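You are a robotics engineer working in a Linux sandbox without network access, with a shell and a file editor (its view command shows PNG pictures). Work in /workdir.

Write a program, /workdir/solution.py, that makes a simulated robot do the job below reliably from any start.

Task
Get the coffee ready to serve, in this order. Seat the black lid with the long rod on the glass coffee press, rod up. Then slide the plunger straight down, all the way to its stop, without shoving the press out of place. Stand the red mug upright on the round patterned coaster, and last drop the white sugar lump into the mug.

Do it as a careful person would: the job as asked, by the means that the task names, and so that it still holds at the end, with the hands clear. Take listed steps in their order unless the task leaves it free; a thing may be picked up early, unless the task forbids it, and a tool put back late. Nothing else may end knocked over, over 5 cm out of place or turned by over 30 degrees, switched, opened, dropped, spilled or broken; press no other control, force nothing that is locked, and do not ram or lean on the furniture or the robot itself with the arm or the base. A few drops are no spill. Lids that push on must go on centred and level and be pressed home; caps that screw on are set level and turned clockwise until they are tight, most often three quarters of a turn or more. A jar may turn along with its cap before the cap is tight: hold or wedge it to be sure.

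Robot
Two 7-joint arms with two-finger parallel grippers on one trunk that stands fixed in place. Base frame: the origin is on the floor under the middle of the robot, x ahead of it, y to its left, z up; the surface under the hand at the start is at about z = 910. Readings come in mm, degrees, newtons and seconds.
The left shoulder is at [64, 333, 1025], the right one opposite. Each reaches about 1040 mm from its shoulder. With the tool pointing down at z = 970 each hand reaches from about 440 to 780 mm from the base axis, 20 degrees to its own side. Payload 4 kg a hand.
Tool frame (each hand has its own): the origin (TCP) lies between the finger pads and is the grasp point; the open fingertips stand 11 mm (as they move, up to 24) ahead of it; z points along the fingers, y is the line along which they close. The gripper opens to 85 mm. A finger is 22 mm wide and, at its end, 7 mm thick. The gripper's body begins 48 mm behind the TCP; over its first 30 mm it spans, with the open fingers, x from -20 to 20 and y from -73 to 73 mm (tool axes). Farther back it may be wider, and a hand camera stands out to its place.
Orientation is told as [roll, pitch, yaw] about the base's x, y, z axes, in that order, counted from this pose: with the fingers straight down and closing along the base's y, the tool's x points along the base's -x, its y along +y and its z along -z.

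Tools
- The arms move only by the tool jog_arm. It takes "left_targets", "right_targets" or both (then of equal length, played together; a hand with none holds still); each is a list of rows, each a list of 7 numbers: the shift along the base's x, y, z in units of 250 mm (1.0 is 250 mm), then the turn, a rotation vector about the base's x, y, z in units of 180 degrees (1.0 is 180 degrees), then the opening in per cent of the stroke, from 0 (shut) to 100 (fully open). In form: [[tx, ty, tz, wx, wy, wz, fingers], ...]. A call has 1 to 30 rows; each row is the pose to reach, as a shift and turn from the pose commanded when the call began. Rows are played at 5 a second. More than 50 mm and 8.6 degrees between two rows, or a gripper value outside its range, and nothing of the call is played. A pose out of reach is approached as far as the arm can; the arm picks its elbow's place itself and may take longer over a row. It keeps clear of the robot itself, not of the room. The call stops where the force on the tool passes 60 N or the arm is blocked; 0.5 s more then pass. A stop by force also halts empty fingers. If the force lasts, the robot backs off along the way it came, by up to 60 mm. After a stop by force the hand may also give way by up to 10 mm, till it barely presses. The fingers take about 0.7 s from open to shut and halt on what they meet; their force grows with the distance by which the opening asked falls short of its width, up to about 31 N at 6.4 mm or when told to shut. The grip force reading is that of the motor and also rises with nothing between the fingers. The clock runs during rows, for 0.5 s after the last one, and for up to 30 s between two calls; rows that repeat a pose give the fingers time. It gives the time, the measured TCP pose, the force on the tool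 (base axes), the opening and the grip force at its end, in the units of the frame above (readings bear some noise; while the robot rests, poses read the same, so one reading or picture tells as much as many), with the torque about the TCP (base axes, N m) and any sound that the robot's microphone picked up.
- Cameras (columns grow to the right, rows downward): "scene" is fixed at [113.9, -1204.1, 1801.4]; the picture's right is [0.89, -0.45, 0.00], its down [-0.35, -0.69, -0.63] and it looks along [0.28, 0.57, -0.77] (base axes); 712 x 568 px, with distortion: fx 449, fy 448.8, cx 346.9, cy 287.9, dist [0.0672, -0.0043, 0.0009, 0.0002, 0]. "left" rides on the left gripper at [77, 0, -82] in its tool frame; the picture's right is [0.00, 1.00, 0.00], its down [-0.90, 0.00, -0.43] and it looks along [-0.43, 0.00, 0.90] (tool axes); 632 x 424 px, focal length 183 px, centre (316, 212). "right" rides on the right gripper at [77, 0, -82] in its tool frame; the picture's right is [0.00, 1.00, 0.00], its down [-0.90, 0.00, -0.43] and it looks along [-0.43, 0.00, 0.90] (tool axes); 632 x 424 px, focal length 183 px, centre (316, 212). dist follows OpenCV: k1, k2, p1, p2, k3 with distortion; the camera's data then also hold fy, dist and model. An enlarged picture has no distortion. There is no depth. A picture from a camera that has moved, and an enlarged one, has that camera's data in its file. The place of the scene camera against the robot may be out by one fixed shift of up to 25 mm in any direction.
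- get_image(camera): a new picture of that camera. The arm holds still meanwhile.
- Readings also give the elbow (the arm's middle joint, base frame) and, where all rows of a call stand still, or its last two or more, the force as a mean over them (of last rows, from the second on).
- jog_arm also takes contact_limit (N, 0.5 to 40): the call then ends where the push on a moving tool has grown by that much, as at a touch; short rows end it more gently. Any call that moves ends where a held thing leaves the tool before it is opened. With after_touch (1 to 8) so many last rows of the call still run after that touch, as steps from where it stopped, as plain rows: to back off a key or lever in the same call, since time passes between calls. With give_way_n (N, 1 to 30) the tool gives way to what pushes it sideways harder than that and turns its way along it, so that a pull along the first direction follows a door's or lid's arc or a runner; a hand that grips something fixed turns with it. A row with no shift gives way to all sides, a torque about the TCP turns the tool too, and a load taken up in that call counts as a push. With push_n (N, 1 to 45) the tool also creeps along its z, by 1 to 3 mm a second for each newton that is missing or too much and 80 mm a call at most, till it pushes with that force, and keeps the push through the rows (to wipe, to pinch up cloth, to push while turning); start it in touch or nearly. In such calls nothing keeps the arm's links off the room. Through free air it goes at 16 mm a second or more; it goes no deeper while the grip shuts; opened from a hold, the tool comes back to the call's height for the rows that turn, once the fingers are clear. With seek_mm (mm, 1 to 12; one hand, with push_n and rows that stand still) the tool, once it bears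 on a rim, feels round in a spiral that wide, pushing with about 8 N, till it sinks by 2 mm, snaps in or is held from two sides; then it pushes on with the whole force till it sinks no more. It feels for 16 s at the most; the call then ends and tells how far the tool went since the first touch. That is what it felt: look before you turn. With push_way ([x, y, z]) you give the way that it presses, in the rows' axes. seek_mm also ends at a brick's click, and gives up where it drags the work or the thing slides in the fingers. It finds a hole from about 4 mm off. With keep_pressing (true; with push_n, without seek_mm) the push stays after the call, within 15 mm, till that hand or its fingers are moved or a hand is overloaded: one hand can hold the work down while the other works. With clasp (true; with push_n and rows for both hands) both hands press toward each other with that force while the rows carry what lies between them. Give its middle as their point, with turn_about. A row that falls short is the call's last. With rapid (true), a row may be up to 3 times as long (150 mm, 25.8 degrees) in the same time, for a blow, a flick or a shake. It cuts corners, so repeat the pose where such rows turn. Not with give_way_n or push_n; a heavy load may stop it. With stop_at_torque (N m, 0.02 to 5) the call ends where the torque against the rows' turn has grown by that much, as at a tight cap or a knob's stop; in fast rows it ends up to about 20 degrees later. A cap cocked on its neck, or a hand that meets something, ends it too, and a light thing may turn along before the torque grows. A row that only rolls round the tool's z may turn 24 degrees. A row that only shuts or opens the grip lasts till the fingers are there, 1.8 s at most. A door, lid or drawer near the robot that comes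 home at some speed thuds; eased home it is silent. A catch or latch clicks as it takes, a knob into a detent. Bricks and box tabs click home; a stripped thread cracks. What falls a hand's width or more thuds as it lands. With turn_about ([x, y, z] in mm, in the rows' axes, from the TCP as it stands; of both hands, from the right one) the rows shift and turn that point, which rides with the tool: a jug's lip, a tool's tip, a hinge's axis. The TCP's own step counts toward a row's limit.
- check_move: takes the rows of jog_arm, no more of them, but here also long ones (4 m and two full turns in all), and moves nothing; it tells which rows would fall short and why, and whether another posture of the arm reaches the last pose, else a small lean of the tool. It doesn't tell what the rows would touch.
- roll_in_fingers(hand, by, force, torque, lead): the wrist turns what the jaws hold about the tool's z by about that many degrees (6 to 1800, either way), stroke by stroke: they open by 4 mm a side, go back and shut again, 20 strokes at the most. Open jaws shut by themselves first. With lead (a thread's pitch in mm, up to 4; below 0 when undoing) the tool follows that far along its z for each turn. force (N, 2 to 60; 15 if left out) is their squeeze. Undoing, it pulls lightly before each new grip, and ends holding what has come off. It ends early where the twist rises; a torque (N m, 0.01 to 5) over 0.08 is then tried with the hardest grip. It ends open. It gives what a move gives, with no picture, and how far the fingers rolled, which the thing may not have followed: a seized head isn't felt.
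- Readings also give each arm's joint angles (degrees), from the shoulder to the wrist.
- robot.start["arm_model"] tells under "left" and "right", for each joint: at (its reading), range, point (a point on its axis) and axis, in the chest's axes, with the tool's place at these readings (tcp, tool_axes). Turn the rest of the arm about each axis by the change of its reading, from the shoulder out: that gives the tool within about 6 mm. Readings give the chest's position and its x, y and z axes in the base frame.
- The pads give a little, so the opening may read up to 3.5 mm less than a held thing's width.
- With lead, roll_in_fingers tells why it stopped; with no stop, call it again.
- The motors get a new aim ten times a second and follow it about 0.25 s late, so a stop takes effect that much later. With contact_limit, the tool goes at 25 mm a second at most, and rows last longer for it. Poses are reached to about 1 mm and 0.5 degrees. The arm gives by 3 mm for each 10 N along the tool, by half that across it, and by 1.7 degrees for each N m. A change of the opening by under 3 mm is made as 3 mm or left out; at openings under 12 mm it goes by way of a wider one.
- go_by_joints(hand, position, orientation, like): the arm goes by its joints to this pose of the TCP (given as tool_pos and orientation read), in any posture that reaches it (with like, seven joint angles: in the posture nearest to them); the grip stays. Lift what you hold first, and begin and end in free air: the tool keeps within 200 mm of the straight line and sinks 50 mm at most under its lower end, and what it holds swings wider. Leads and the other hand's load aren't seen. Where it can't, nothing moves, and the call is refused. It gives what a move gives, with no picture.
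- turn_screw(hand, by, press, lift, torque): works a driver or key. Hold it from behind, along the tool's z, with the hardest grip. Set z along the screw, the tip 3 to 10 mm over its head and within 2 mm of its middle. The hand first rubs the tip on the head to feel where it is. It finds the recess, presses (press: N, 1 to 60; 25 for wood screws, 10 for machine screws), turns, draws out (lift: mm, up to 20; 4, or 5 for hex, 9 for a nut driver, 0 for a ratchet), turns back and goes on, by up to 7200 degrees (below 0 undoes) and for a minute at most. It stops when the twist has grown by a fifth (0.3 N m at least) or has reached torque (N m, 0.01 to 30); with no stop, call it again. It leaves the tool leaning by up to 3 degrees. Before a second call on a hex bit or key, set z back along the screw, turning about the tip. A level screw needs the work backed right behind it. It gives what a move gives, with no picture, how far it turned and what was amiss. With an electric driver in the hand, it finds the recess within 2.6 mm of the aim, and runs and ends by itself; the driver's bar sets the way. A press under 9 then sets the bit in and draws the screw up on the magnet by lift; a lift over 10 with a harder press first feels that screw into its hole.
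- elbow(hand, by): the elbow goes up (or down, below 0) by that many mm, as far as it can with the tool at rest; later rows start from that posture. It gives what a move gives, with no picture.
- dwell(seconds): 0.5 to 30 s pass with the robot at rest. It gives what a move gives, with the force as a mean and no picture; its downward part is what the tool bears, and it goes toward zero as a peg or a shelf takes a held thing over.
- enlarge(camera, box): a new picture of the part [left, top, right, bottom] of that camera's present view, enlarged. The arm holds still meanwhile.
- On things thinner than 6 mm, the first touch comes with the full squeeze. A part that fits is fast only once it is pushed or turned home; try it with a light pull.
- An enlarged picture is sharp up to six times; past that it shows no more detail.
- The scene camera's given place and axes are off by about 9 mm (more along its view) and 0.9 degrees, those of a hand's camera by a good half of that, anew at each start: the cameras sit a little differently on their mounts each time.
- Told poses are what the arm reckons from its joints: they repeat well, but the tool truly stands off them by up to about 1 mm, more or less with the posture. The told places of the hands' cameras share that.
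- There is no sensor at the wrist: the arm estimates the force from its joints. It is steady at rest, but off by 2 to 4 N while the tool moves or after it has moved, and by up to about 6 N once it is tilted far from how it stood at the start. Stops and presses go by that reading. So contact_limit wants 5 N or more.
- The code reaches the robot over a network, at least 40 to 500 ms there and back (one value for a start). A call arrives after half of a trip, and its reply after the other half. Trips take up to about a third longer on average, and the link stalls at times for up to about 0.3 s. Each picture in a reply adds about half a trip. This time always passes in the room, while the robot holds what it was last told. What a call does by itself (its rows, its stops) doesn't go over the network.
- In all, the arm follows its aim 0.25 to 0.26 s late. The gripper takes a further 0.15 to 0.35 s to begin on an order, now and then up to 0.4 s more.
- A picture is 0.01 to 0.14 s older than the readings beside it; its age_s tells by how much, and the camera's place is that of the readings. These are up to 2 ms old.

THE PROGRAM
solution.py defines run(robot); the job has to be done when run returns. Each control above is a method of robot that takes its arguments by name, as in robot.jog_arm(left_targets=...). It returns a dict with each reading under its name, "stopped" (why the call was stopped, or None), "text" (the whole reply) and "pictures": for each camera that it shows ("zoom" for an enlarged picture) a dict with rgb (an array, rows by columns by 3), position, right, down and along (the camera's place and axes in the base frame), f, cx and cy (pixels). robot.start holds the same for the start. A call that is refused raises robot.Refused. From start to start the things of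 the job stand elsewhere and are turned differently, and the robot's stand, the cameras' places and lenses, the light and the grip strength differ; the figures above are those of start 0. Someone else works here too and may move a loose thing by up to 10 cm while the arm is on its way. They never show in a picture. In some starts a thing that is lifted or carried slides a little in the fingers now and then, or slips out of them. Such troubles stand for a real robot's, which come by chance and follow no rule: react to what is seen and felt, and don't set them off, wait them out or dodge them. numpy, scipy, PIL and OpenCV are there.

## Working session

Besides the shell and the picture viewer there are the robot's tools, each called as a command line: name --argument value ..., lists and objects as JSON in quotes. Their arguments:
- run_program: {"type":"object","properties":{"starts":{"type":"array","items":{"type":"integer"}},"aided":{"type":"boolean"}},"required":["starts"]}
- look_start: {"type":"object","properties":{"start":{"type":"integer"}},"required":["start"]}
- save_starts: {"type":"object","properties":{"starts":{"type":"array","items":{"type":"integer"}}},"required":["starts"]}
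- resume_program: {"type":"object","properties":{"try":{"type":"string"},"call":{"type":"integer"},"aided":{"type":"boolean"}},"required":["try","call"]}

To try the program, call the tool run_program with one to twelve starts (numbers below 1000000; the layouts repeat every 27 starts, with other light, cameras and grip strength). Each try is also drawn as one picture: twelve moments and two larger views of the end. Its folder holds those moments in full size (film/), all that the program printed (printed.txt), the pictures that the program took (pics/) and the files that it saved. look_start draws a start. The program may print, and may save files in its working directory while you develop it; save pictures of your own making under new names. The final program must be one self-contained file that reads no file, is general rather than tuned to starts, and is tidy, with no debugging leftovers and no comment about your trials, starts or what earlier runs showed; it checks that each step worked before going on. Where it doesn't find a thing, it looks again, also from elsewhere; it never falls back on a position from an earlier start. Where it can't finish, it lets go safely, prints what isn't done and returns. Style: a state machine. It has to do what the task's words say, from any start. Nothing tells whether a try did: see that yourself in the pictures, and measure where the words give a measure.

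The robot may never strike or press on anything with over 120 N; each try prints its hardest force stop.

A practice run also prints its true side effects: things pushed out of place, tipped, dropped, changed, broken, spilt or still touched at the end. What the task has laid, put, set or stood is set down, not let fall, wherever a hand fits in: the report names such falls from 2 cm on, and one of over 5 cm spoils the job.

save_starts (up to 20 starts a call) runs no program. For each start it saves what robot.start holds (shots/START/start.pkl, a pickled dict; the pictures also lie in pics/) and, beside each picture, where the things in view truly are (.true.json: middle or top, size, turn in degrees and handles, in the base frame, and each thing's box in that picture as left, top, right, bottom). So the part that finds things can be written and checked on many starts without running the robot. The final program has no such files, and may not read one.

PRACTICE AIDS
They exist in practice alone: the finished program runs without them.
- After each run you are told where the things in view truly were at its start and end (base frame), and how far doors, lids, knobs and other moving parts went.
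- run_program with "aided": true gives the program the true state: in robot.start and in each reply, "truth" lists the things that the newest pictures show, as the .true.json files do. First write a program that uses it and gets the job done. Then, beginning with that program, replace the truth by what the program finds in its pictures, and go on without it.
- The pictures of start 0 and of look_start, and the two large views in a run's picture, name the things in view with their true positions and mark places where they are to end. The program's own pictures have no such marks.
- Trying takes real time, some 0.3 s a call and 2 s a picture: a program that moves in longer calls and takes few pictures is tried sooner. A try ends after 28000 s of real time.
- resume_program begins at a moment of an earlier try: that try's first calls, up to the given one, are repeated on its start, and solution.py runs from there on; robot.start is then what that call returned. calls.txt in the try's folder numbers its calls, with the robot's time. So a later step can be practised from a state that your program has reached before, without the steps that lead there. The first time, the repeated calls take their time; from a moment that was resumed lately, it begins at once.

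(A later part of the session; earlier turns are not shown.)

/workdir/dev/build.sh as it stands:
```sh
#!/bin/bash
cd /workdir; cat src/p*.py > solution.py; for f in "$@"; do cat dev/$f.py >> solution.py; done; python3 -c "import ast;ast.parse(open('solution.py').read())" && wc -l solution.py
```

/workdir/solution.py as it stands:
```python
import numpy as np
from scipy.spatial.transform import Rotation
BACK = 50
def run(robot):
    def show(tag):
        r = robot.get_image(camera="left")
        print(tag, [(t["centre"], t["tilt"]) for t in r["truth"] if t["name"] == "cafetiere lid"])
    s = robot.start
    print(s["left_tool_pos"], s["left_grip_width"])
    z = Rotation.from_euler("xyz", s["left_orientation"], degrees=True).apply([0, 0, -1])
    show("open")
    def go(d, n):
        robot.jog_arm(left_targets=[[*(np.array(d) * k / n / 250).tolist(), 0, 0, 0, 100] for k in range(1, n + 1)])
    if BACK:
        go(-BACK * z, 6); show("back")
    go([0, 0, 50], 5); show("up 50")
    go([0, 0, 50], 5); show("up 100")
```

```bash
cd /workdir && wc -l src/*.py && cat src/p5.py
```

```text
   92 src/p1.py
  181 src/p2.py
  190 src/p3.py
  303 src/p4.py
  737 src/p5.py
 1503 total

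# ------------------------------------------------------------------ the job

SEATED = COUNTER + PRESS_HEIGHT - LID_SKIRT      # height of the lid's base on the press
CARRY = 40.0                                     # a load that slides down still clears flat things
ROD_GRIP, MUG_GRIP = 113.0, 76.0                 # heights of the grips above the things' bases
SUGAR_OPENING = 42.0                             # the fingers go around the lump this far open
SCORES = {"lid": (lid_score, 0.3), "press": (press_score, 0.3), "mug": (mug_score, 0.45),
          "coaster": (coaster_score, 0.45), "sugar": (sugar_score, 0.15)}
TOPS = {"lid": 110.0, "press": 150.0, "mug": 90.0, "coaster": 50.0, "sugar": 30.0}
# Radius that a thing covers on the map, and the height up to which it may show there.
FOOTPRINTS = {"lid": (70, np.inf), "press": (72, np.inf), "mug": (62, np.inf),
              "coaster": (58, COUNTER + 150), "sugar": (25, COUNTER + 80)}
# Openings between which the shut fingers hold a thing properly.
GRIP_WIDTHS = {"lid": (ROD_WIDTH - 1.5, ROD_WIDTH + 4),
               "mug": (2 * MUG_RADIUS - 6, 2 * MUG_RADIUS + 4),
               "sugar": (SUGAR_HEIGHT - 3, SUGAR_WIDTH + 4)}

# What is held: the pose it was taken in, and its middle and its bulk in the tool frame.
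Load = namedtuple("Load", "name home width middle balls")


class State(Enum):
    """The states in their order; the value names what the state brings about."""

    CHOOSE_ARM = "see where the things stand"
    GET_READY = "look over the counter"
    PICK_LID = "pick up the lid"
    SEAT_LID = "seat the lid on the press"
    PLUNGE = "slide the plunger down"
    PICK_MUG = "pick up the mug"
    PLACE_MUG = "stand the mug on the coaster"
    CHECK_MUG = "see the mug standing on the coaster"
    PICK_SUGAR = "pick up the sugar"
    DROP_SUGAR = "drop the sugar into the mug"
    CHECK_SUGAR = "see the sugar in the mug"
    DONE = "done"


# Where to go on after a setback, if not in the same state.
FALL_BACK = {State.SEAT_LID: State.PICK_LID, State.PLACE_MUG: State.PICK_MUG,
             State.DROP_SUGAR: State.CHECK_MUG}
MOST_VISITS = 10


def fingertip(heading, tilt, opening):
    """From the TCP to the lowest edge of the fingertips."""
    return tool_axes(heading, tilt) @ [-11, 0, 24 - 13 * (opening / STROKE) ** 2.5]


class Job:
    """The states of the job; each does one step, checks it and returns the next state."""

    def __init__(self, robot):
        self.robot = robot
        self.mount = Mount()
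        self.arm = self.room = self.planner = None
        self.lookout = None       # the first pose over the counter
        self.views = []           # recent wide pictures from the hand
        self.leads = {}           # likely places of each thing, from the last survey
        self.places = {}          # measured places
        self.brim = None          # middle of the lid's brim as it stands
        self.handle = 0.0         # bearing of the mug's handle
        self.mug_base = COUNTER   # height on which the mug stands
        self.sugar_faces = 0.0    # bearing of the lump's faces
        self.press_view = None    # the open press from above
        self.knob_top = None      # set once the lid is on the press
        self.sugar_taken = False
        self.load = None
        self.trail = []           # the poses through which the load has been carried
        self.target = None        # the pose in which the load is to be let go
        self.surveys = 0

    # ---- looking

    def view_of(self, picture):
        return View(picture, self.mount, (self.arm.place, self.arm.axes), self.arm.opening)

    def look(self, picture=None):
        picture = picture or self.robot.get_image(camera=self.arm.side)["pictures"][self.arm.side]
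        if len(self.views) < 6:
            self.mount.calibrate(picture)
        view = self.view_of(picture)
        if not self.load and self.mount.quality > 0.5:
            self.room.carve(view)
        self.views.append(view)
        return view

    def zoom(self, view, point, radius):
        """An enlarged picture of what lies within `radius` mm of a point in a wide view."""
        size = np.array(view.light.shape[::-1])
        half = view.f * radius / np.linalg.norm(point - view.pose()[0])
        half = np.clip(half, size[1] / 12, size[1] / 2) * size / size[1]
        middle = np.clip(view.project(point), half, size - half)
        box = np.r_[middle - half, middle + half].round().astype(int).tolist()
        return self.view_of(self.robot.enlarge(camera=self.arm.side, box=box)["pictures"]["zoom"])

    def look_down(self, place, height, aside=0, keenness=0.5):
        """Bring the camera over a place, or `aside` short of it, as nearly as is safe, and look."""
        self.open_hand()
        options = []
        for back, swing, tilt, rise in product((0, 20, 40, 60, 100, 150, 210, 280),
                                               range(-60, 61, 15), range(15, 66, 10), (0, 60, 120)):
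            heading = self.arm.outward(place) + swing
            slant = np.degrees(np.arctan2(back, height + rise - COUNTER))
            if back >= aside and -22 < slant - (tilt - 25) < 25:
                camera = at_height(place, height + rise) - back * unit(heading)
                pose = pose_of(camera - tool_axes(heading, tilt) @ Mount.ORIGIN, heading, tilt)
                cost = keenness * back + rise / 4 + abs(swing) / 5 + abs(tilt - 30) / 4
                options.append((cost, [pose]))
        self.travel(self.choose(options, "look from")[0])
        return self.look()

    def measure(self, name, view, guess):
        """Find a thing exactly in a view from above, up to 130 mm from the guess."""
        score, least = (band_score, 0.4) if name == "press" else SCORES[name]
        grid = Grid(guess, 240, 2)
        scores = score([view], grid) * (grid.distance(guess) < 130)
        found = peaks(scores, grid, least)
        for place in [guess, *found] if name in self.places else [*found, guess]:
            place = getattr(self, "measure_" + name)(view, place)
            if place is not None:
                self.places[name] = at_height(place, COUNTER)
                self.leads.pop(name, None)
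                self.room.clear(place, *FOOTPRINTS[name])
                return True
        return False

    def lid_brim(self, view, guess):
        """The middle of the lid's brim in space, from its place and size in an enlarged view."""
        close = self.zoom(view, guess, 80)
        fits = [fit_circle(close, close.light, guess + UP * dz, LID_RADIUS, 8, 0.12, True)
                for dz in (-15, 0, 15)]
        best = max(fits, key=lambda fit: fit.support)
        return best.centre if best.support > 0.5 else None

    def measure_lid(self, view, place):
        brim = self.lid_brim(view, at_height(place, COUNTER + LID_BRIM + 5))
        if brim is None or not -6 < brim[2] - COUNTER - LID_BRIM < 45:
            return None
        self.brim = brim
        return brim

    def measure_press(self, view, place):
        band = at_height(place, COUNTER + BAND_TOP)
        close = self.zoom(view, band, 70)
        fit = fit_circle(close, np.log(close.light + 0.15), band, BAND_RADIUS, 5, 0.25)
        if fit.support < 0.5:
            return None
        self.press_view, self.knob_top = view, None
        return fit.centre

    @staticmethod
    def mug_rim(view, guess):
        """The middle of the mug's rim in space."""
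        fit = fit_circle(view, view.red, guess, MUG_BORE, 8, any_height=True)
        return fit.centre if fit.support > 0.7 else None

    def measure_mug(self, view, place):
        rim = self.mug_rim(view, at_height(place, COUNTER + MUG_HEIGHT + COASTER_HEIGHT / 2))
        if rim is None or not -5 < rim[2] - COUNTER - MUG_HEIGHT < COASTER_HEIGHT + 5:
            return None
        views = [v for v in self.views[-2:] if v is view or self.shows_mug(v, rim)]
        handle, clarity = handle_bearing(views, rim - MUG_HEIGHT * UP)
        if clarity > 0.15:
            self.handle = handle
        elif "mug" not in self.places or apart(self.places["mug"], rim) > 10:
            return None
        self.mug_base = rim[2] - MUG_HEIGHT
        self.room.clear(rim + 62 * unit(self.handle), 30)
        return rim

    def shows_mug(self, view, rim):
        seen = self.mug_rim(view, rim)
        return seen is not None and apart(seen, rim) < 4

    def measure_coaster(self, view, place):
        grid = Grid(place, 50, 0.5)
        pink = view.plan(view.red - view.yellow, grid, COUNTER + COASTER_HEIGHT)
        pink = np.nan_to_num(pink)
        for _ in range(6):
            heart = pink * (grid.distance(place) < 16)
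            weight = (heart - 0.5 * heart.max()).clip(0) + 1e-9
            place = np.tensordot(weight, grid.xy) / weight.sum()
        grid = Grid(place, 100, 2)
        score = np.nan_to_num(coaster_score([view], grid))[grid.distance(place) < 4]
        return place if score.max() > 0.3 else None

    def coaster_under_mug(self):
        """The middle of the covered coaster, from the near half of its brown edge."""
        mug = self.places["mug"]
        close = self.zoom(self.look_down(mug, COUNTER + 230, aside=140), mug, 70)
        camera = at_height(close.pose()[0], COUNTER)
        near = close.disc(camera, apart(camera, mug))
        fit = fit_circle(close, np.where(near, -close.yellow, np.nan), mug, COASTER_RADIUS, 10)
        return fit.centre if fit.support > 0.4 else None

    def measure_sugar(self, view, place):
        top = at_height(place, COUNTER + SUGAR_HEIGHT)
        lump = fit_lump(self.zoom(view, top, 45), top, 12)
        if lump is None:
            return None
        self.sugar_faces = lump.bearing
        return lump.centre

    def sugar_in_mug(self, view):
        rim = at_height(self.places["mug"], self.mug_base + MUG_HEIGHT)
        floor = rim - MUG_DEPTH * UP
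        close = self.zoom(view, floor, 45)
        inside = close.disc(rim, MUG_BORE - 1.5) & close.disc(floor, MUG_FLOOR_RADIUS - 1.5)
        return fit_lump(close, floor + (SUGAR_HEIGHT + 2) * UP, 28, inside) is not None

    def survey(self):
        """Look along the counter from several places and note where each thing may be."""
        first = len(self.views) if self.surveys else 0
        spots = self.room.spots(self.surveys)
        self.surveys += 1
        if apart(spots[-1], self.arm.place) < apart(spots[0], self.arm.place):
            spots = spots[::-1]
        for spot in spots:
            with suppress(Blocked):
                self.look_down(spot, COUNTER + 400)
                self.room.find_edge()
        if len(self.views) == first:
            raise Blocked("there is no clear way to look over the counter")
        grid = Grid(spots.mean(0), 690, 3)
        self.leads = {}
        for name, (score, least) in SCORES.items():
            scores = score(self.views[first:], grid) * self.room.work_area(grid)
            self.leads[name] = peaks(scores, grid, least)

    def locate(self, name):
        """Go and look at a thing from above; search the counter anew if it is not there."""
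        for round_ in range(4):
            if round_:
                self.survey()
            others = [place for other, place in self.places.items()
                      if other != name and {name, other} != {"mug", "coaster"}]
            guesses = [self.places[name]] if name in self.places else []
            guesses += [lead for lead in self.leads.get(name, [])
                        if all(apart(lead, place) > 45 for place in others)]
            for guess in guesses:
                if self.measure(name, self.look_down(guess, COUNTER + TOPS[name] + 200), guess):
                    return self.places[name]
            self.places.pop(name, None)
        raise Missing(f"the {name} is not to be seen")

    def still_there(self, name, pose):
        """Measure a thing anew from a pose over it; tells whether it has kept its place."""
        before, opening = self.places[name], self.arm.asked
        self.travel(pose)
        if not self.measure(name, self.look(), before) and apart(self.locate(name), before) < 8:
            self.arm.grip(opening)
            self.travel(pose)
        return apart(self.places[name], before) < 8

    # ---- moving

    def posts(self, *left_out):
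        """The things of the job as upright cylinders for the arm to keep away from."""
        shapes = {"lid": [(52, 42), (14, KNOB_TOP)], "mug": [(42, MUG_HEIGHT + COASTER_HEIGHT)],
                  "press": [(50, PRESS_HEIGHT)]}
        if self.knob_top:
            shapes["press"] = [(52, PRESS_HEIGHT + 20), (14, self.knob_top - COUNTER)]
            if "lid" not in self.places:
                del shapes["lid"]
        posts = []
        for name, parts in shapes.items():
            known = [self.places[name]] if name in self.places else self.leads.get(name, [])[:1]
            if known and name not in left_out and not (self.load and self.load.name == name):
                posts += [Post(known[0], radius, COUNTER + top) for radius, top in parts]
                if name == "mug" and name in self.places:
                    posts.append(Post(known[0] + 60 * unit(self.handle), 20, COUNTER + 85))
        return posts

    def balls(self, opening=None):
        balls = hand_balls(self.arm.opening if opening is None else opening)
        return np.concatenate([balls, self.load.balls]) if self.load else balls

    def choose(self, options, purpose, *left_out, opening=None):
        _, poses = self.planner.choose(options, self.posts(*left_out), self.balls(opening))
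        if poses is None:
            raise Blocked(f"there is no safe pose to {purpose}")
        return poses

    def follow(self, waypoints):
        """Go through free air, in short pieces so that the arm keeps its planned posture."""
        for end in waypoints:
            start, end = self.arm.unwound(self.arm.pose), self.arm.unwound(end)
            pieces = int(np.ceil(np.linalg.norm((end - start) * [1, 1, 1, 5, 5]) / 200 - 0.03))
            for pose in np.linspace(start, end, pieces + 1)[1:]:
                self.arm.move(pose, step=22.0 if self.load else 36.0)
                self.feel_load()
                self.arm.arrange(pose)
            self.trail.append(end)

    def travel(self, goal):
        self.follow(self.planner.route(self.arm.pose, goal, self.posts(), self.balls()))
        self.arm.settle(goal)
        self.feel_load()

    def carry_up(self, goal, distance):
        """Keep the load low until `distance` from a high goal, so that it cannot fall far."""
        low, options = self.load.home[2] + CARRY, []
        for place in goal[:3] + distance * unit(np.arange(0.0, 360.0, 15.0)):
            pose = pose_of(place, self.arm.outward(place) + self.arm.swing(goal), goal[4])
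            options.append((apart(place, self.load.home) / 4, [raised(pose, low - pose[2]), pose]))
< truncated lines 314-446 >
...self.places["press"]
            grip, self.target = self.plan_carry("lid", [
                (4 * abs(tilt - 35), self.headings(lid, COUNTER + ROD_GRIP, tilt, (0, 100)),
                 self.headings(press, SEATED + ROD_GRIP, tilt, (0, 80)))
                for tilt in (32, 35, 38)])
            if (self.still_there("press", self.target)
                    and self.still_there("lid", raised(grip, 100))):
                break
        else:
            raise Setback("the lid and the press do not stay in their places")
        lid = self.places["lid"]
        grip[:2] = lid[:2]
        self.arm.settle(raised(grip, 90))
        self.reach_around("lid", grip)
        if self.measure_lid(self.look(), lid) is None or apart(self.brim, lid) > 3:
            raise Setback("the lid is not between the fingers")
        disc = [[*(lid + 28 * unit(a) + 25 * UP), 25] for a in range(0, 360, 60)]
        self.take("lid", self.brim, disc)
        return State.SEAT_LID

    def press_unmoved(self, view):
        """The lid hides the glass, but the tip of its handle must be where it was, if it shows."""
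        before, now = (press_handle_marks(v, self.places["press"]) for v in (self.press_view, view))
        handle = ndimage.uniform_filter1d(np.nan_to_num(before), 3, mode="wrap").argmax()
        return not (before[handle] > 0.3 and now[handle] < 0.35 * before[handle])

    def hanging_brim(self, view):
        """Measure the lid in the fingers. It may have moved up its rod, but not to a side."""
        expected = self.load_middle()
        brim = self.lid_brim(view, expected)
        if brim is None or apart(brim, expected) > 5 or abs(brim[2] - expected[2]) > 12:
            raise Setback("the lid has shifted in the fingers")
        return brim

    def dip(self, brim, opening):
        """Lower the hanging lid a little way into an opening.

        Returns None if it enters; else the side on which it catches, from how the wrist gives.
        """
        rod = brim - self.arm.place
        axis = (rod / np.linalg.norm(rod) - UP) / 2    # it may have swung or slid aside
        on_rim = opening - rod - LID_BRIM * axis
        for height in (10, 3):
            self.arm.jog(on_rim + height * UP, self.arm.axes, step=5.0, rests=3)
        unloaded = self.arm.axes
        self.arm.lower(on_rim - 5 * UP, 12)
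        give = Rotation.from_matrix(self.arm.axes @ unloaded.T).as_rotvec(degrees=True)
        brim = self.hanging_brim(self.look())
        self.load = self.load._replace(middle=(brim - self.arm.place) @ self.arm.axes)
        if brim[2] < opening[2] + LID_BRIM - 2.5:
            return None
        side = np.cross(UP, give)
        return side / max(np.linalg.norm(side), 0.15)

    def seat_lid(self):
        """The lid has about a millimetre of play in the glass; it is never dragged on the rim."""
        aim = at_height(self.places["press"], COUNTER + PRESS_HEIGHT)
        hover = raised(self.target, 35)
        self.carry_up(raised(hover, 35), 125)
        self.hanging_brim(self.look())
        for _ in range(6):
            self.arm.move(hover, step=8.0, rests=2)
            self.feel_load()
            view = self.look()
            brim = self.hanging_brim(view)
            if not self.press_unmoved(view):
                raise Setback("the press no longer stands where it was measured")
            caught = self.dip(brim, aim)
            if caught is None:
                return self.press_home()
            aim = aim - 0.7 * caught
        raise Setback("the lid does not go into the glass")

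    def press_home(self):
        """Push on until the rod slides through the lid, which shows that the press bears it."""
        rest = self.load_middle()[2] - SEATED - LID_BRIM
        self.arm.lower(self.arm.aim - (rest + 7) * UP, 14)
        if abs(self.hanging_brim(self.look())[2] - SEATED - LID_BRIM) > 4:
            raise Setback("the lid does not come to rest on the press")
        self.let_go(SEATED + KNOB_TOP + 35 - self.arm.place[2])
        return self.note_lid_on_press()

    def note_lid_on_press(self):
        self.knob_top = SEATED + KNOB_TOP
        del self.places["lid"]
        return State.PLUNGE

    def lid_is_seated(self):
        """Look from where the hand is, and if need be from above, for the lid on the press."""
        seat = at_height(self.places["press"], SEATED + LID_BRIM)
        for aside in (None, 0, 100):
            view = self.look() if aside is None else self.look_down(seat, seat[2] + 330, aside)
            grid = Grid(seat, 180, 2)
            cover = grid.ring_mean(view.plan(darkness(view), grid, seat[2]), 0, 48)
            for guess in [seat] + peaks(cover * (grid.distance(seat) < 110), grid, 0.9):
                brim = self.lid_brim(view, at_height(guess, seat[2]))
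                if brim is not None and abs(brim[2] - seat[2]) < 4:
                    self.places["press"] = at_height(brim, COUNTER)
                    self.room.clear(brim, *FOOTPRINTS["press"])
                    return True
        return False

    def plunge(self):
        """Push the knob straight down with the shut fingertips until it stops."""
        options, knob = [], at_height(self.places["press"], SEATED + KNOB_TOP - PLUNGER_TRAVEL)
        for swing, tilt in product(range(-80, 81, 5), range(25, 61, 5)):
            heading = self.arm.outward(knob) + swing
            stop = pose_of(knob - fingertip(heading, tilt, 0), heading, tilt)
            options.append((abs(swing) / 6 + abs(tilt - 35),
                            [stop, raised(stop, PLUNGER_TRAVEL + 14)]))
        stop, top = self.choose(options, "push the plunger", "press")
        self.travel(top)
        if not self.lid_is_seated():
            return State.PICK_LID
        if apart(self.places["press"], knob) > 8:
            return State.PLUNGE
        stop[:2] += (self.places["press"] - knob)[:2]
        self.travel(raised(stop, PLUNGER_TRAVEL + 14))
        self.arm.grip(0)
        self.arm.lower(raised(stop, 15), 35)
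        sliding = self.arm.force[2]
        for _ in range(3):
            felt = self.arm.lower(raised(stop, -10), 15) or self.arm.force[2] > sliding + 8
            if felt and self.arm.place[2] < stop[2] + 4:
                break
        else:
            raise Setback("the plunger's stop was not felt where it should be")
        self.knob_top = SEATED + KNOB_TOP - PLUNGER_TRAVEL
        self.arm.move(raised(stop, 90), step=15.0)
        self.arm.grip(STROKE)
        return State.PICK_MUG if self.lid_is_seated() else State.PICK_LID

    def handle_cost(self, heading, tilt):
        """The mug's handle must lie ahead of the fingertips, or behind them under the hand."""
        angle = abs(wrap(self.handle - heading))
        spare = max(56 - angle, angle - 119 - 0.35 * tilt if tilt <= 60 else -1)
        return 2 * max(12 - spare, 0) if spare >= 0 else np.inf

    def pick_mug(self):
        if "coaster" not in self.places:
            self.locate("coaster")
        self.locate("mug")
        for _ in range(4):
            mug, handle, coaster = self.places["mug"], self.handle, self.places["coaster"]
            grip, _ = self.plan_carry("mug", [
                (abs(tilt - 35) / 2,
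                 self.headings(mug, self.mug_base + MUG_GRIP, tilt, (0, 70), self.handle_cost),
                 self.headings(coaster, COUNTER + COASTER_HEIGHT + MUG_GRIP, tilt, (0, 50)))
                for tilt in range(20, 77, 4)])
            if self.still_there("mug", raised(grip, 70)) and abs(wrap(self.handle - handle)) < 10:
                break
        else:
            raise Setback("the mug does not stay in its place")
        mug = at_height(self.places["mug"], self.mug_base)
        grip[:3] = mug + MUG_GRIP * UP
        self.reach_around("mug", grip)
        if not self.shows_mug(self.look(), mug + MUG_HEIGHT * UP):
            raise Setback("the mug is not between the fingers")
        body = [[*(mug + 45 * UP), 48], [*(mug + 58 * unit(self.handle) + 48 * UP), 28]]
        self.take("mug", mug + MUG_HEIGHT * UP, body)
        return State.PLACE_MUG

    def sight_coaster(self):
        """With the mug in the hand, stop short of the coaster and measure it past the rim."""
        tilt, low = self.load.home[4], COUNTER + MUG_GRIP + CARRY
        ahead, _, above = tool_axes(0.0, tilt) @ Mount.ORIGIN
        to_coaster, to_rim = above + MUG_GRIP + CARRY, above + MUG_GRIP - MUG_HEIGHT
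        hidden = ahead + (MUG_RADIUS - ahead) * to_coaster / to_rim
        for extra in (60, 130, 200):
            coaster, options = self.places["coaster"], []
            for swing, side in product(range(-80, 81, 10), range(-45, 46, 15)):
                heading = self.arm.outward(coaster) + swing
                place = at_height(coaster, low) - (hidden + extra) * unit(heading + side)
                options.append((abs(swing) / 6 + abs(side) / 4 + apart(place, self.arm.place) / 10,
                                [pose_of(place, heading, tilt)]))
            self.travel(self.choose(options, "see the coaster from")[0])
            if self.measure("coaster", self.look(), coaster):
                return self.places["coaster"]
        del self.places["coaster"]
        raise Setback("the coaster is no longer in sight")

    def hanging_base(self):
        """The middle of the held mug's base, from its rim and its floor: it may hang askew."""
        view = self.look()
        rim = self.mug_rim(view, self.load_middle())
        if rim is None:
            raise Setback("the mug has shifted in the fingers")
        floor = fit_circle(view, np.log(view.light + 0.05), rim - MUG_DEPTH * UP,
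                           MUG_FLOOR_RADIUS, 15, any_height=True)
        axis = rim - floor.centre if floor.support > 0.7 else UP
        return rim - MUG_HEIGHT * axis / np.linalg.norm(axis)

    def place_mug(self):
        coaster = self.sight_coaster()
        pose = self.choose(self.headings(coaster, COUNTER + COASTER_HEIGHT + MUG_GRIP,
                                         self.load.home[4], (0, 50)), "set the mug down")[0]
        self.travel(raised(pose, CARRY - COASTER_HEIGHT))
        pose[:3] = coaster + COASTER_HEIGHT * UP + self.arm.place - self.hanging_base()
        self.arm.settle(raised(pose, 12))
        self.set_down(pose[:3])
        self.places["mug"] = coaster
        self.handle += pose[3] - self.load.home[3]
        self.let_go(55)
        return State.CHECK_MUG

    def check_mug(self):
        self.locate("mug")
        coaster = self.coaster_under_mug()
        if coaster is None or apart(coaster, self.places["mug"]) > 10:
            print("The mug does not stand on the middle of the coaster.")
            return State.PICK_MUG
        return State.CHECK_SUGAR if self.sugar_taken else State.PICK_SUGAR

    def pick_sugar(self):
        self.locate("sugar")
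        for _ in range(4):
            sugar, options = self.places["sugar"], []
            outward = self.arm.outward(sugar)
            for quarter, skew, tilt in product(range(4), range(-15, 16, 5), range(5, 61, 5)):
                swing = wrap(self.sugar_faces + 90 * quarter + skew - outward)
                if abs(swing) <= 100:
                    pose = self.pinch(sugar, outward + swing, tilt)
                    options.append((abs(swing) / 8 + abs(skew) + abs(tilt - 15) / 2,
                                    [pose, raised(pose, 70)]))
            grip = self.choose(options, "pick up the sugar", opening=SUGAR_OPENING)[0]
            self.arm.grip(SUGAR_OPENING)
            if self.still_there("sugar", raised(grip, 70)):
                break
        else:
            raise Setback("the sugar does not stay in its place")
        self.reach_around("sugar", self.pinch(self.places["sugar"], *grip[3:]))
        self.take("sugar", self.places["sugar"])
        self.sugar_taken = True
        return State.DROP_SUGAR

    @staticmethod
    def pinch(sugar, heading, tilt):
        """The pose in which the pads, just clear of the counter, cover most of the lump."""
        slope = np.tan(np.radians(tilt))
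        ahead = (min(22 * np.cos(np.radians(tilt)), 8 / slope) - 8 * slope) / 2
        edge = sugar - ahead * unit(heading) + 2 * UP
        return pose_of(edge - fingertip(heading, tilt, SUGAR_WIDTH), heading, tilt)

    def drop_sugar(self):
        """Let go of the lump with the fingertips a little way down in the mug."""
        rim, options = at_height(self.places["mug"], self.mug_base + MUG_HEIGHT), []
        for swing, tilt in product(range(-60, 61, 10), range(10, 71, 5)):
            heading = self.arm.outward(rim) + swing
            tip, depth = fingertip(heading, tilt, SUGAR_WIDTH), 28 * np.cos(np.radians(tilt))
            edges = [rim + ahead * unit(heading) + height * UP for ahead, height in
                     ((-tilt / 2, 25), (tilt / 4 - 10, 25), (tilt / 4 - 10, -depth))]
            options.append((abs(swing) / 6 + tilt / 2,
                            [pose_of(edge - tip, heading, tilt) for edge in edges]))
        short, over, inside = self.choose(options, "reach into the mug", "mug")
        self.carry_up(short, 100)
        self.confirm_rim(rim)
        self.arm.move(over, step=12.0)
        self.arm.lower(inside, 7)
        self.feel_load()
        self.confirm_rim(rim)
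        self.let_go(over[2] - inside[2] + 20, self.load.width + 10)
        return State.CHECK_MUG

    def confirm_rim(self, rim):
        """The shut fingers hide much of the mug, but the far part of its rim shows."""
        view = self.look()
        fit = fit_circle(view, view.red, rim, MUG_BORE, 8)
        if fit.support < 0.45 or apart(fit.centre, rim) > 6:
            raise Setback("the mug is not below the sugar")

    def check_sugar(self):
        mug = self.places["mug"]
        views = (self.look_down(mug, COUNTER + height, keenness=3) for height in (260, 330, 220))
        if not any(map(self.sugar_in_mug, views)):
            print("The sugar is not seen in the mug.")
            return State.PICK_SUGAR
        self.look_down(mug, COUNTER + 380, aside=200)
        return State.DONE


def run(robot):
    job, state, visits, setback = Job(robot), State.CHOOSE_ARM, Counter(), None
    while state is not State.DONE and visits[state] < MOST_VISITS:
        visits[state] += 1
        try:
            if isinstance(setback, Blocked):
                job.survey()
            state, setback = getattr(job, state.name.lower())(), None
        except (Setback, robot.Refused, cv2.error, ValueError) as error:
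            print(f"Could not {state.value}: {error}")
            if job.arm:
                job.recover(SUGAR_OPENING if "SUGAR" in state.name else STROKE)
            state, setback = FALL_BACK.get(state, state), error
            if isinstance(setback, Missing):
                break
    steps = list(State)
    left = [step.value for step in steps[steps.index(state):-1]]
    print("Not done: " + "; ".join(left) if left else "The coffee is ready.")
```

```bash
cd /workdir && dev/build.sh && sed -n 310,450p src/p5.py
```

```text
1503 solution.py

    def open_hand(self):
        if self.arm.asked < STROKE:
            self.arm.grip(STROKE)

    def holds_load(self):
        lost = "left the tool" in (self.arm.reply.get("stopped") or "")
        return bool(self.load) and self.arm.opening > 0.6 * self.load.width and not lost

    def feel_load(self):
        if self.load and not self.holds_load():
            raise Setback(f"the {self.load.name} has slipped out of the fingers")

    def reach_around(self, name, pose):
        """Lower the open fingers around a thing."""
        self.arm.settle(raised(pose, min(self.arm.place[2] - pose[2], 45)))
        if self.arm.lower(pose, 8) and self.arm.place[2] > pose[2] + 3:
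            raise Setback(f"the fingers met something on their way down to the {name}")

    def take(self, name, middle, balls=()):
        """Shut the fingers on a thing and lift it to carrying height."""
        pose, width = self.arm.pose, self.arm.grip(0)
        if not GRIP_WIDTHS[name][0] < width < GRIP_WIDTHS[name][1]:
            raise Setback(f"the fingers shut to {width:.0f} mm, not on the {name}")
        balls = np.array(balls, float).reshape(-1, 4)
        balls[:, :3] = (balls[:, :3] - self.arm.place) @ self.arm.axes
        self.load = Load(name, pose, width, (middle - self.arm.place) @ self.arm.axes, balls)
        self.trail = [raised(pose, CARRY)]
        self.arm.move(self.trail[0], step=12.0, rests=2)
        self.feel_load()

    def load_middle(self):
        return self.arm.place + self.arm.axes @ self.load.middle

    def let_go(self, rise, opening=STROKE):
        """Open the fingers clear of what they hold and draw them straight up."""
        self.arm.grip(opening)
        self.load = None
        self.arm.move(raised(self.arm.pose, rise), step=15.0)

    def set_down(self, place):
        """Lower the load until it stands, with the TCP at about the given place."""
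        for _ in range(3):
            if not self.arm.lower(place - 5 * UP, 7) or self.arm.place[2] < place[2] + 4:
                break

    def recover(self, opening):
        """After a setback: take back what is still held, set it down, let go and rise clear."""
        if self.holds_load():
            with suppress(Setback, self.robot.Refused):
                self.follow(self.trail[::-1])
        if self.holds_load():
            self.set_down(at_height(self.arm.place, self.load.home[2]))
        if self.load:
            self.places[self.load.name] = at_height(self.load_middle(), COUNTER)
        elif self.arm.opening < 2:
            self.arm.jog(self.arm.aim + 30 * UP, self.arm.axes)
        self.arm.grip(opening)
        self.load = None
        rise = np.clip(COUNTER + 380 - self.arm.place[2], 0, 100)
        self.arm.jog(self.arm.aim + rise * UP, self.arm.axes, step=15.0)

    # ---- states

    def choose_arm(self):
        """See on which side the things stand, and draw the other side's hand out of the way."""
        grid = Grid(self.robot.start["chest position"], 1200, 4)
        for camera, least in (("scene", 0.7), ("left", 0.9), ("right", 0.9), ("scene", 0.55)):
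            views = [View(self.robot.get_image(camera=camera)["pictures"][camera])]
            seen = [place for score in (mug_score, coaster_score) for place in
                    peaks(score(views, grid) * (grid.xy[..., 0] > 150), grid, least, 1)]
            if seen:
                break
        else:
            raise Setback("no camera shows the mug or the coaster")
        sides = ["left", "right"] if seen[0][1] > 0 else ["right", "left"]
        arm, idle = (Arm(self.robot, side) for side in sides)
        self.arm, self.room = arm, Room(arm.shoulder, [arm.shoulder, arm.place, idle.place])
        self.planner = Planner(arm, self.room)
        self.look(self.robot.start["pictures"][arm.side])
        idle.jog(np.array([300, 200 * idle.sign, 1220]), idle.axes, step=45.0)
        outward = arm.outward(np.mean([p for p in seen if apart(p, seen[0]) < 700], 0))
        lookout = at_height(arm.shoulder + 400 * unit(outward), COUNTER + 315)
        self.lookout = pose_of(lookout, outward, 25)
        return State.GET_READY

    def get_ready(self):
        """Bring the hand over the counter, by the joints so that the elbow does not swing out."""
        arm, place, outward = self.arm, self.lookout[:3], self.lookout[3]
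        try:
            arm.arrange(self.lookout)
        except self.robot.Refused:
            arm.jog(place, turn(UP * (outward - arm.outward(arm.place))) @ arm.axes)
            arm.arrange(self.lookout)
        for tilt in (25, 45):
            arm.settle(pose_of(place, outward, tilt))
            self.look()
        for view in self.views:
            self.room.carve(view)
        self.room.find_edge()
        self.survey()
        return State.PICK_LID

    def plan_carry(self, name, ways):
        """Choose a grip and a release from ways of (cost, grips, releases), one for each tilt."""
        plans, posts, balls = [], self.posts(name), hand_balls(STROKE)
        for cost, grips, releases in ways:
            first, grip = self.planner.choose(grips, posts, balls)
            second, release = self.planner.choose(releases, posts, balls)
            plans.append((cost + first + second, grip, release))
        cost, grip, release = min(plans, key=lambda plan: plan[0])
        if not np.isfinite(cost):
            raise Blocked(f"there is no safe way to carry the {name}")
        return grip[0], release[0]

    def headings(self, place, z, tilt, rises, cost=lambda heading, tilt: 0):
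        """Options for the TCP over a place, turned either way from straight outward."""
        outward = self.arm.outward(place)
        return [(abs(swing) / 6 + cost(outward + swing, tilt),
                 [pose_of(at_height(place, z + rise), outward + swing, tilt) for rise in rises])
                for swing in range(-80, 81, 4)]

    def pick_lid(self):
        """Measure the press from the very pose that will seat the lid, then grip the rod."""
        if {"lid", "press"} <= set(self.places):
            if apart(self.places["lid"], self.places["press"]) < LID_RADIUS:
                return self.note_lid_on_press()
        for name in ("lid", "press"):
            self.locate(name)
        for _ in range(4):
            lid, press = self.places["lid"], self.places["press"]
            grip, self.target = self.plan_carry("lid", [
                (4 * abs(tilt - 35), self.headings(lid, COUNTER + ROD_GRIP, tilt, (0, 100)),
                 self.headings(press, SEATED + ROD_GRIP, tilt, (0, 80)))
                for tilt in (32, 35, 38)])
            if (self.still_there("press", self.target)
                    and self.still_there("lid", raised(grip, 100))):
                break
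        else:
            raise Setback("the lid and the press do not stay in their places")
        lid = self.places["lid"]
```

```bash
cd /workdir && cat src/p1.py && grep -n "class Arm" -A150 src/p4.py | head -190
```

```text
"""Get the coffee ready: lid on the press, plunger down, mug on the coaster, sugar in the mug.

Lengths are in mm, angles in degrees and forces in N, in the robot's base frame.
"""
from collections import Counter, namedtuple
from contextlib import suppress
from enum import Enum
from itertools import product

import cv2
import numpy as np
from scipy import ndimage
from scipy.optimize import least_squares
from scipy.spatial.transform import Rotation

UP = np.array([0.0, 0.0, 1.0])
COUNTER = 910.0

# Sizes of the things. Heights count from each thing's own base.
LID_RADIUS, LID_BRIM, LID_SKIRT = 50.0, 18.8, 12.0
ROD_WIDTH, KNOB_TOP, PLUNGER_TRAVEL = 5.0, 187.0, 130.0
PRESS_HEIGHT, BAND_RADIUS, BAND_TOP = 165.0, 47.9, 125.5
MUG_RADIUS, MUG_BORE, MUG_HEIGHT = 40.0, 37.1, 90.0
MUG_FLOOR_RADIUS, MUG_DEPTH = 35.0, 83.0
COASTER_RADIUS, COASTER_HEIGHT = 46.0, 6.0
SUGAR_WIDTH, SUGAR_HEIGHT = 16.0, 12.0

# The arm and the gripper.
UPPER_ARM, FOREARM, HAND = 420.8, 314.3, 309.5
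STROKE = 85.0


# ------------------------------------------------------------------ geometry

def unit(angle):
    """Level unit vectors for the given bearings."""
    a = np.radians(angle)
    return np.stack([np.cos(a), np.sin(a), np.zeros_like(a)], -1)


def bearing(vector):
    return np.degrees(np.arctan2(vector[..., 1], vector[..., 0]))


def wrap(angle, period=360.0):
    return (angle + period / 2) % period - period / 2


def at_height(point, z):
    return np.array([point[0], point[1], z], float)


def apart(a, b):
    """Level distance between two places."""
    return float(np.hypot(a[0] - b[0], a[1] - b[1]))


def turn(rotation_vector):
    return Rotation.from_rotvec(rotation_vector, degrees=True).as_matrix()


def tool_axes(heading, tilt):
    """Fingers leaning from straight down toward `heading`, jaws level, camera on top."""
    tilt = np.radians(tilt)[..., None]
    x = unit(heading) * np.cos(tilt) + UP * np.sin(tilt)
    z = unit(heading) * np.sin(tilt) - UP * np.cos(tilt)
    return np.stack([x, np.cross(z, x), z], -1)


def pose_of(place, heading, tilt):
    """A pose is [x, y, z, heading, tilt] of the tool."""
    return np.array([*place, heading, tilt], float)


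def raised(pose, by):
    return pose + np.array([0, 0, by, 0, 0])


FINGERS_DOWN = tool_axes(180.0, 0.0)


class Setback(Exception):
    """A step did not work out; the message tells what was seen or felt."""


class Blocked(Setback):
    """By the map of the room, the arm has no safe pose or way."""


class Missing(Setback):
    """A thing was searched for from many places, in vain."""

117:class Arm:
118-    """One arm: its readings, its least twisted posture for a pose, and its moves."""
119-
120-    SWIVELS = np.radians(np.arange(-48.0, 49.0, 4.0))[:, None]
121-
122-    def __init__(self, robot, side):
123-        self.robot, self.side = robot, side
124-        self.sign = 1 if side == "left" else -1
125-        self.shoulder = np.array(robot.start["chest position"]) + [64, 333 * self.sign, 0]
126-        self.reply = robot.start
127-        self.asked = STROKE       # the opening last asked for
128-        self.aim = self.place     # the place last asked for; the rows of a move count from it
129-
130-    def reading(self, name):
131-        return np.array(self.reply[f"{self.side}_{name}"], float)
132-
133-    @property
134-    def place(self):
135-        return self.reading("tool_pos")
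136-
137-    @property
138-    def axes(self):
139-        angles = self.reading("orientation")
140-        return Rotation.from_euler("xyz", angles, degrees=True).as_matrix() @ FINGERS_DOWN
141-
142-    @property
143-    def pose(self):
144-        x, y, z = self.axes.T
145-        return pose_of(self.place, bearing(np.cross(UP, y)), np.degrees(np.arctan2(x[2], -z[2])))
146-
147-    @property
148-    def opening(self):
149-        return float(self.reading("grip_width"))
150-
151-    @property
152-    def force(self):
153-        return self.reading("wrist_force")
154-
155-    def outward(self, place):
156-        return bearing(np.asarray(place)[..., :2] - self.shoulder[:2])
157-
158-    def swing(self, pose):
159-        """How far the fingers are turned aside from pointing straight away from the shoulder."""
160-        return wrap(pose[3] - self.outward(pose))
161-
162-    def unwound(self, pose):
163-        """The same pose, its heading given so that turning to it never winds the wrist up."""
164-        return pose_of(pose[:3], self.outward(pose) + self.swing(pose), pose[4])
165-
166-    def postures(self, poses):
167-        """Joint angles, elbows, wrists, a measure of strain, and the margin to the arm's limits."""
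168-        axes = tool_axes(poses[:, 3], poses[:, 4])
169-        wrist = poses[:, :3] - HAND * axes[..., 2]
170-        span = (wrist - self.shoulder)[:, None]
171-        length = np.linalg.norm(span, axis=-1, keepdims=True)
172-        line, aside = span / length, unit(bearing(span) + 90)
173-        bulge = np.cos(self.SWIVELS) * np.cross(line, aside) + np.sin(self.SWIVELS) * aside
174-        along = (UPPER_ARM ** 2 + length ** 2 - FOREARM ** 2) / (2 * length)
175-        elbow = along * line + np.sqrt((UPPER_ARM ** 2 - along ** 2).clip(1)) * bulge
176-        hinge = np.cross(bulge, line)
177-        upper, fore = (np.stack([np.cross(hinge, z), hinge, z], -1)
178-                       for z in (elbow / UPPER_ARM, (span - elbow) / FOREARM))
179-        j1, j2, j3 = roll_bend_roll(upper, first_small=False)
180-        j4 = np.degrees(np.arccos((upper[..., 2] * fore[..., 2]).sum(-1).clip(-1, 1)))
181-        j5, j6, j7 = roll_bend_roll(fore.swapaxes(-1, -2) @ (axes[:, None] * [-1, -1, 1]), True)
182-        best = np.arange(len(poses)), (j3 ** 2 + j5 ** 2).argmin(1)
183-        s = self.sign
184-        joints = np.stack([-s * j1, j2, s * j3, j4, s * j5, j6, s * j7], -1)[best]
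185-
186-        length = length.ravel()
187-        ahead = (span[:, 0] * unit(self.outward(poses))).sum(1)
188-        strain = (length - 690).clip(0) + (290 - length).clip(0) + (130 - ahead).clip(0) / 2
189-        strain += (np.abs(joints[:, 5]) - 100).clip(0) + (joints[:, [2, 4]] ** 2).sum(1) / 300
190-        margins = 2 * (727 - length), length - 258, ahead - 60, 2 * (112 - np.abs(joints[:, 5]))
191-        return joints, self.shoulder + elbow[best], wrist, strain, np.min(margins, 0)
192-
193-    def jog(self, place, axes, step=25.0, rests=1, **guard):
194-        """Move along a straight line, easing in and out. Returns why it stopped, if it did."""
195-        while True:
196-            shift = place - self.aim
197-            spin = Rotation.from_matrix(axes @ self.axes.T).as_rotvec(degrees=True)
198-            spin *= np.linalg.norm(spin) > 0.8    # a smaller turn only adds its own error
199-            needed = 1.6 * max(np.linalg.norm(shift) / step, np.linalg.norm(spin) / 7, 0.1)
200-            count = int(min(np.ceil(needed), 30 - rests))
201-            shares = (1 - np.cos(np.pi * np.arange(1, count + 1) / count)) / 2
202-            shares = np.append(shares, np.ones(rests)) * min(1.0, count / needed)
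203-            rows = [[*(share * shift / 250), *(share * spin / 180), 100 * self.asked / STROKE]
204-                    for share in shares]
205-            self.reply = self.robot.jog_arm(**{f"{self.side}_targets": np.array(rows).tolist()},
206-                                            **guard)
207-            self.note_aim(self.aim + shares[-1] * shift)
208-            moved = np.linalg.norm(shift) - np.linalg.norm(place - self.place)
209-            if self.reply["stopped"] or count >= needed or moved < 10:
210-                return self.reply["stopped"]
211-
212-    def note_aim(self, aim):
213-        """Each move ends a little off its aim by chance; only a large or steady miss is real."""
214-        miss = self.place - aim
215-        real = self.reply["stopped"] or np.linalg.norm(miss) > 1.5
216-        self.aim = aim + miss * (1.0 if real else 0.3)
217-
218-    def move(self, pose, **how):
219-        stopped = self.jog(pose[:3], tool_axes(pose[3], pose[4]), **how)
220-        if stopped:
221-            raise Setback(f"a move was stopped: {stopped}")
222-
223-    def settle(self, pose):
224-        """Move to a pose and take out what is left of the error."""
225-        for _ in range(2):
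226-            if np.linalg.norm(self.aim - pose[:3]) + np.abs(wrap(self.pose - pose)[3:]).max() > 1.2:
227-                self.move(pose, step=12.0, rests=2)
228-
229-    def lower(self, place, force):
230-        """Shift slowly toward a place, until the tool meets `force`; tells whether it did."""
231-        return bool(self.jog(place[:3], self.axes, step=8.0, rests=2, contact_limit=force))
232-
233-    def grip(self, opening):
234-        self.asked = opening
235-        self.jog(self.aim, self.axes, rests=4)
236-        return self.opening
237-
238-    def arrange(self, pose):
239-        """Go to a nearby pose by the joints if the arm has drifted from its planned posture."""
240-        joints = self.postures(pose[None])[0][0]
241-        if np.abs(joints - self.reading("joint angles")).max() > 10:
242-            angles = Rotation.from_matrix(tool_axes(pose[3], pose[4]) @ FINGERS_DOWN.T)
243-            self.reply = self.robot.go_by_joints(
244-                hand=self.side, position=pose[:3].tolist(), like=joints.tolist(),
245-                orientation=angles.as_euler("xyz", degrees=True).tolist())
246-            self.note_aim(pose[:3])
247-            if self.reply["stopped"]:
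248-                raise Setback(f"a move was stopped: {self.reply['stopped']}")
249-
250-
251-class Planner:
252-    """Rates poses and routes by the arm's strain and its distance from everything around."""
253-
254-    def __init__(self, arm, room):
255-        self.arm, self.room = arm, room
256-
257-    def rate(self, poses, posts, balls):
258-        """The cost of each pose, and the least gap that the arm and its load keep there."""
259-        shape, poses = poses.shape[:-1], poses.reshape(-1, 5)
260-        _, elbow, wrist, strain, margin = self.arm.postures(poses)
261-        axes = tool_axes(poses[:, 3], poses[:, 4])
262-        hand = poses[:, None, :3] + balls[:, :3] @ axes.swapaxes(1, 2)
263-        fore = np.linspace(wrist, elbow, 6, axis=1)
264-        upper = np.linspace(elbow, self.arm.shoulder, 8, axis=1)[:, 1:6]
265-        radii = np.r_[balls[:, 3], 50, 50, 50, 50, 55, 72, 65, 58, 55, 55, 55]
266-        gaps = self.room.gaps(np.concatenate([hand, fore, upper], 1), posts) - radii
267-        crowding = ((45 - gaps).clip(0) ** 2).sum(1) / 60 + 20 * (10 - gaps).clip(0).sum(1)
```

```bash
cd /workdir && cat > dev/probe_hook.py <<'EOF'
import numpy as np
from scipy.spatial.transform import Rotation
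BACK = 30
def run(robot):
    def show(tag):
        r = robot.get_image(camera="left")
        print(tag, [(t["centre"], t["tilt"]) for t in r["truth"] if t["name"] == "cafetiere lid"])
    s = robot.start
    print(s["left_tool_pos"], s["left_grip_width"])
    z = Rotation.from_euler("xyz", s["left_orientation"], degrees=True).apply([0, 0, -1])
    z[2] = 0; z /= np.linalg.norm(z)
    show("open")
    def go(d, n):
        robot.jog_arm(left_targets=[[*(np.array(d) * k / n / 250).tolist(), 0, 0, 0, 100] for k in range(1, n + 1)])
    if BACK:
        go(-BACK * z, 4); show("back")
    go([0, 0, 50], 5); show("up 50")
    go([0, 0, 50], 5); show("up 100")
EOF
cp dev/probe_hook.py solution.py
```

```text
(no output)
```

resume_program --try "040_start207" --call 109 --aided true

```text
start 207: the program ran to its end; ended at 211 s after 7 calls; force stops 0; side effects: none; picture: runs/043_start207/film.png
truly, at the start (base frame, mm): cafetiere lid middle [587.0, 288.0, 930.0], turned -12.0 degrees; cafetiere middle [321.0, 477.0, 992.0], turned 150.0 degrees; cafetiere plunger middle [587.0, 288.0, 1002.0], slid to 0.5 (shut 0.0, open 130.0); mug middle [769.0, 377.0, 955.0], turned 82.0 degrees; coaster middle [1011.0, 453.0, 913.0], turned 74.0 degrees; sugar lump middle [869.0, 447.0, 916.0], turned -111.0 degrees; pepper mill head middle [292.0, 588.0, 1144.0], turned to 0.0 degrees (shut 0.0, open 360.0); radio volume knob middle [251.0, 686.0, 1206.0], turned to 0.0 degrees (shut 0.0, open 140.0); pepper mill middle [292.0, 588.0, 1012.0], turned 0.0 degrees; radio tuning knob middle [313.0, 686.0, 1206.0], turned to 0.0 degrees (shut 0.0, open 180.0); spice jar middle [243.0, 550.0, 952.0], turned 0.0 degrees; radio middle [282.0, 730.0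, 1235.0], turned 0.0 degrees; spice jar middle [412.0, 580.0, 975.0], turned 0.0 degrees; oil bottle middle [477.0, 550.0, 1005.0], turned 0.0 degrees; recipe tin lid middle [307.0, 735.0, 1098.0], turned 0.0 degrees; vinegar bottle middle [552.0, 550.0, 1042.0], turned 0.0 degrees
truly, at the end (base frame, mm): cafetiere lid middle [556.0, 291.0, 931.0], turned -13.0 degrees; cafetiere middle [321.0, 477.0, 992.0], turned 150.0 degrees; cafetiere plunger middle [555.0, 291.0, 1001.0], slid to 2.3 (shut 0.0, open 130.0); mug middle [769.0, 377.0, 955.0], turned 82.0 degrees; coaster middle [1011.0, 453.0, 913.0], turned 74.0 degrees; sugar lump middle [869.0, 447.0, 916.0], turned -111.0 degrees; vinegar bottle middle [552.0, 550.0, 1042.0], turned 0.0 degrees; oil bottle middle [477.0, 550.0, 1005.0], turned 0.0 degrees; spice jar middle [412.0, 580.0, 975.0], turned 0.0 degrees; sauce bottle middle [537.0, 650.0, 1020.0], turned 0.0 degrees; pepper mill head middle [292.0, 588.0, 1144.0], turned to 0.0 degrees (shut 0.0, open 360.0); pepper mill middle [292.0, 588.0, 1012.0], turned 0.0 degrees; cooking spoon middle [817.0, 626.0, 1053.0], turned -178.0 degrees; narrow drawer middle [372.0, 448.0, 780.0], slid to 0.0 (shut 0.0, open 400.0); cooking spoon middle [815.0, 651.0, 1049.0], turned 177.0 degrees; spice jar middle [243.0, 550.0, 952.0], turned 0.0 degrees
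truly, parts that move: cafetiere plunger slides from 0 (shut) to 130 (open) mm: 0.5 at the start, 0.5 to 2.3 on the way, 2.3 at the end; pepper mill head turns from 0 (shut) to 360 (open) degrees: 0 at the start, 0 to 0 on the way, 0 at the end; radio volume knob turns from 0 (shut) to 140 (open) degrees: 0 at the start, 0 to 0 on the way, 0 at the end; radio tuning knob turns from 0 (shut) to 180 (open) degrees: 0 at the start, 0 to 0 on the way, 0 at the end; pan drawer slides from 0 (shut) to 400 (open) mm: 0 at the start, 0 to 0 on the way, 0 at the end; narrow drawer slides from 0 (shut) to 400 (open) mm: 0 at the start, 0 to 0 on the way, 0 at the end
[573.2, 289.8, 1028.9] 85.2
open [([556.0, 292.0, 931.0], 1)]
back [([556.0, 291.0, 931.0], 1)]
up 50 [([556.0, 291.0, 931.0], 1)]
up 100 [([556.0, 291.0, 931.0], 1)]
```

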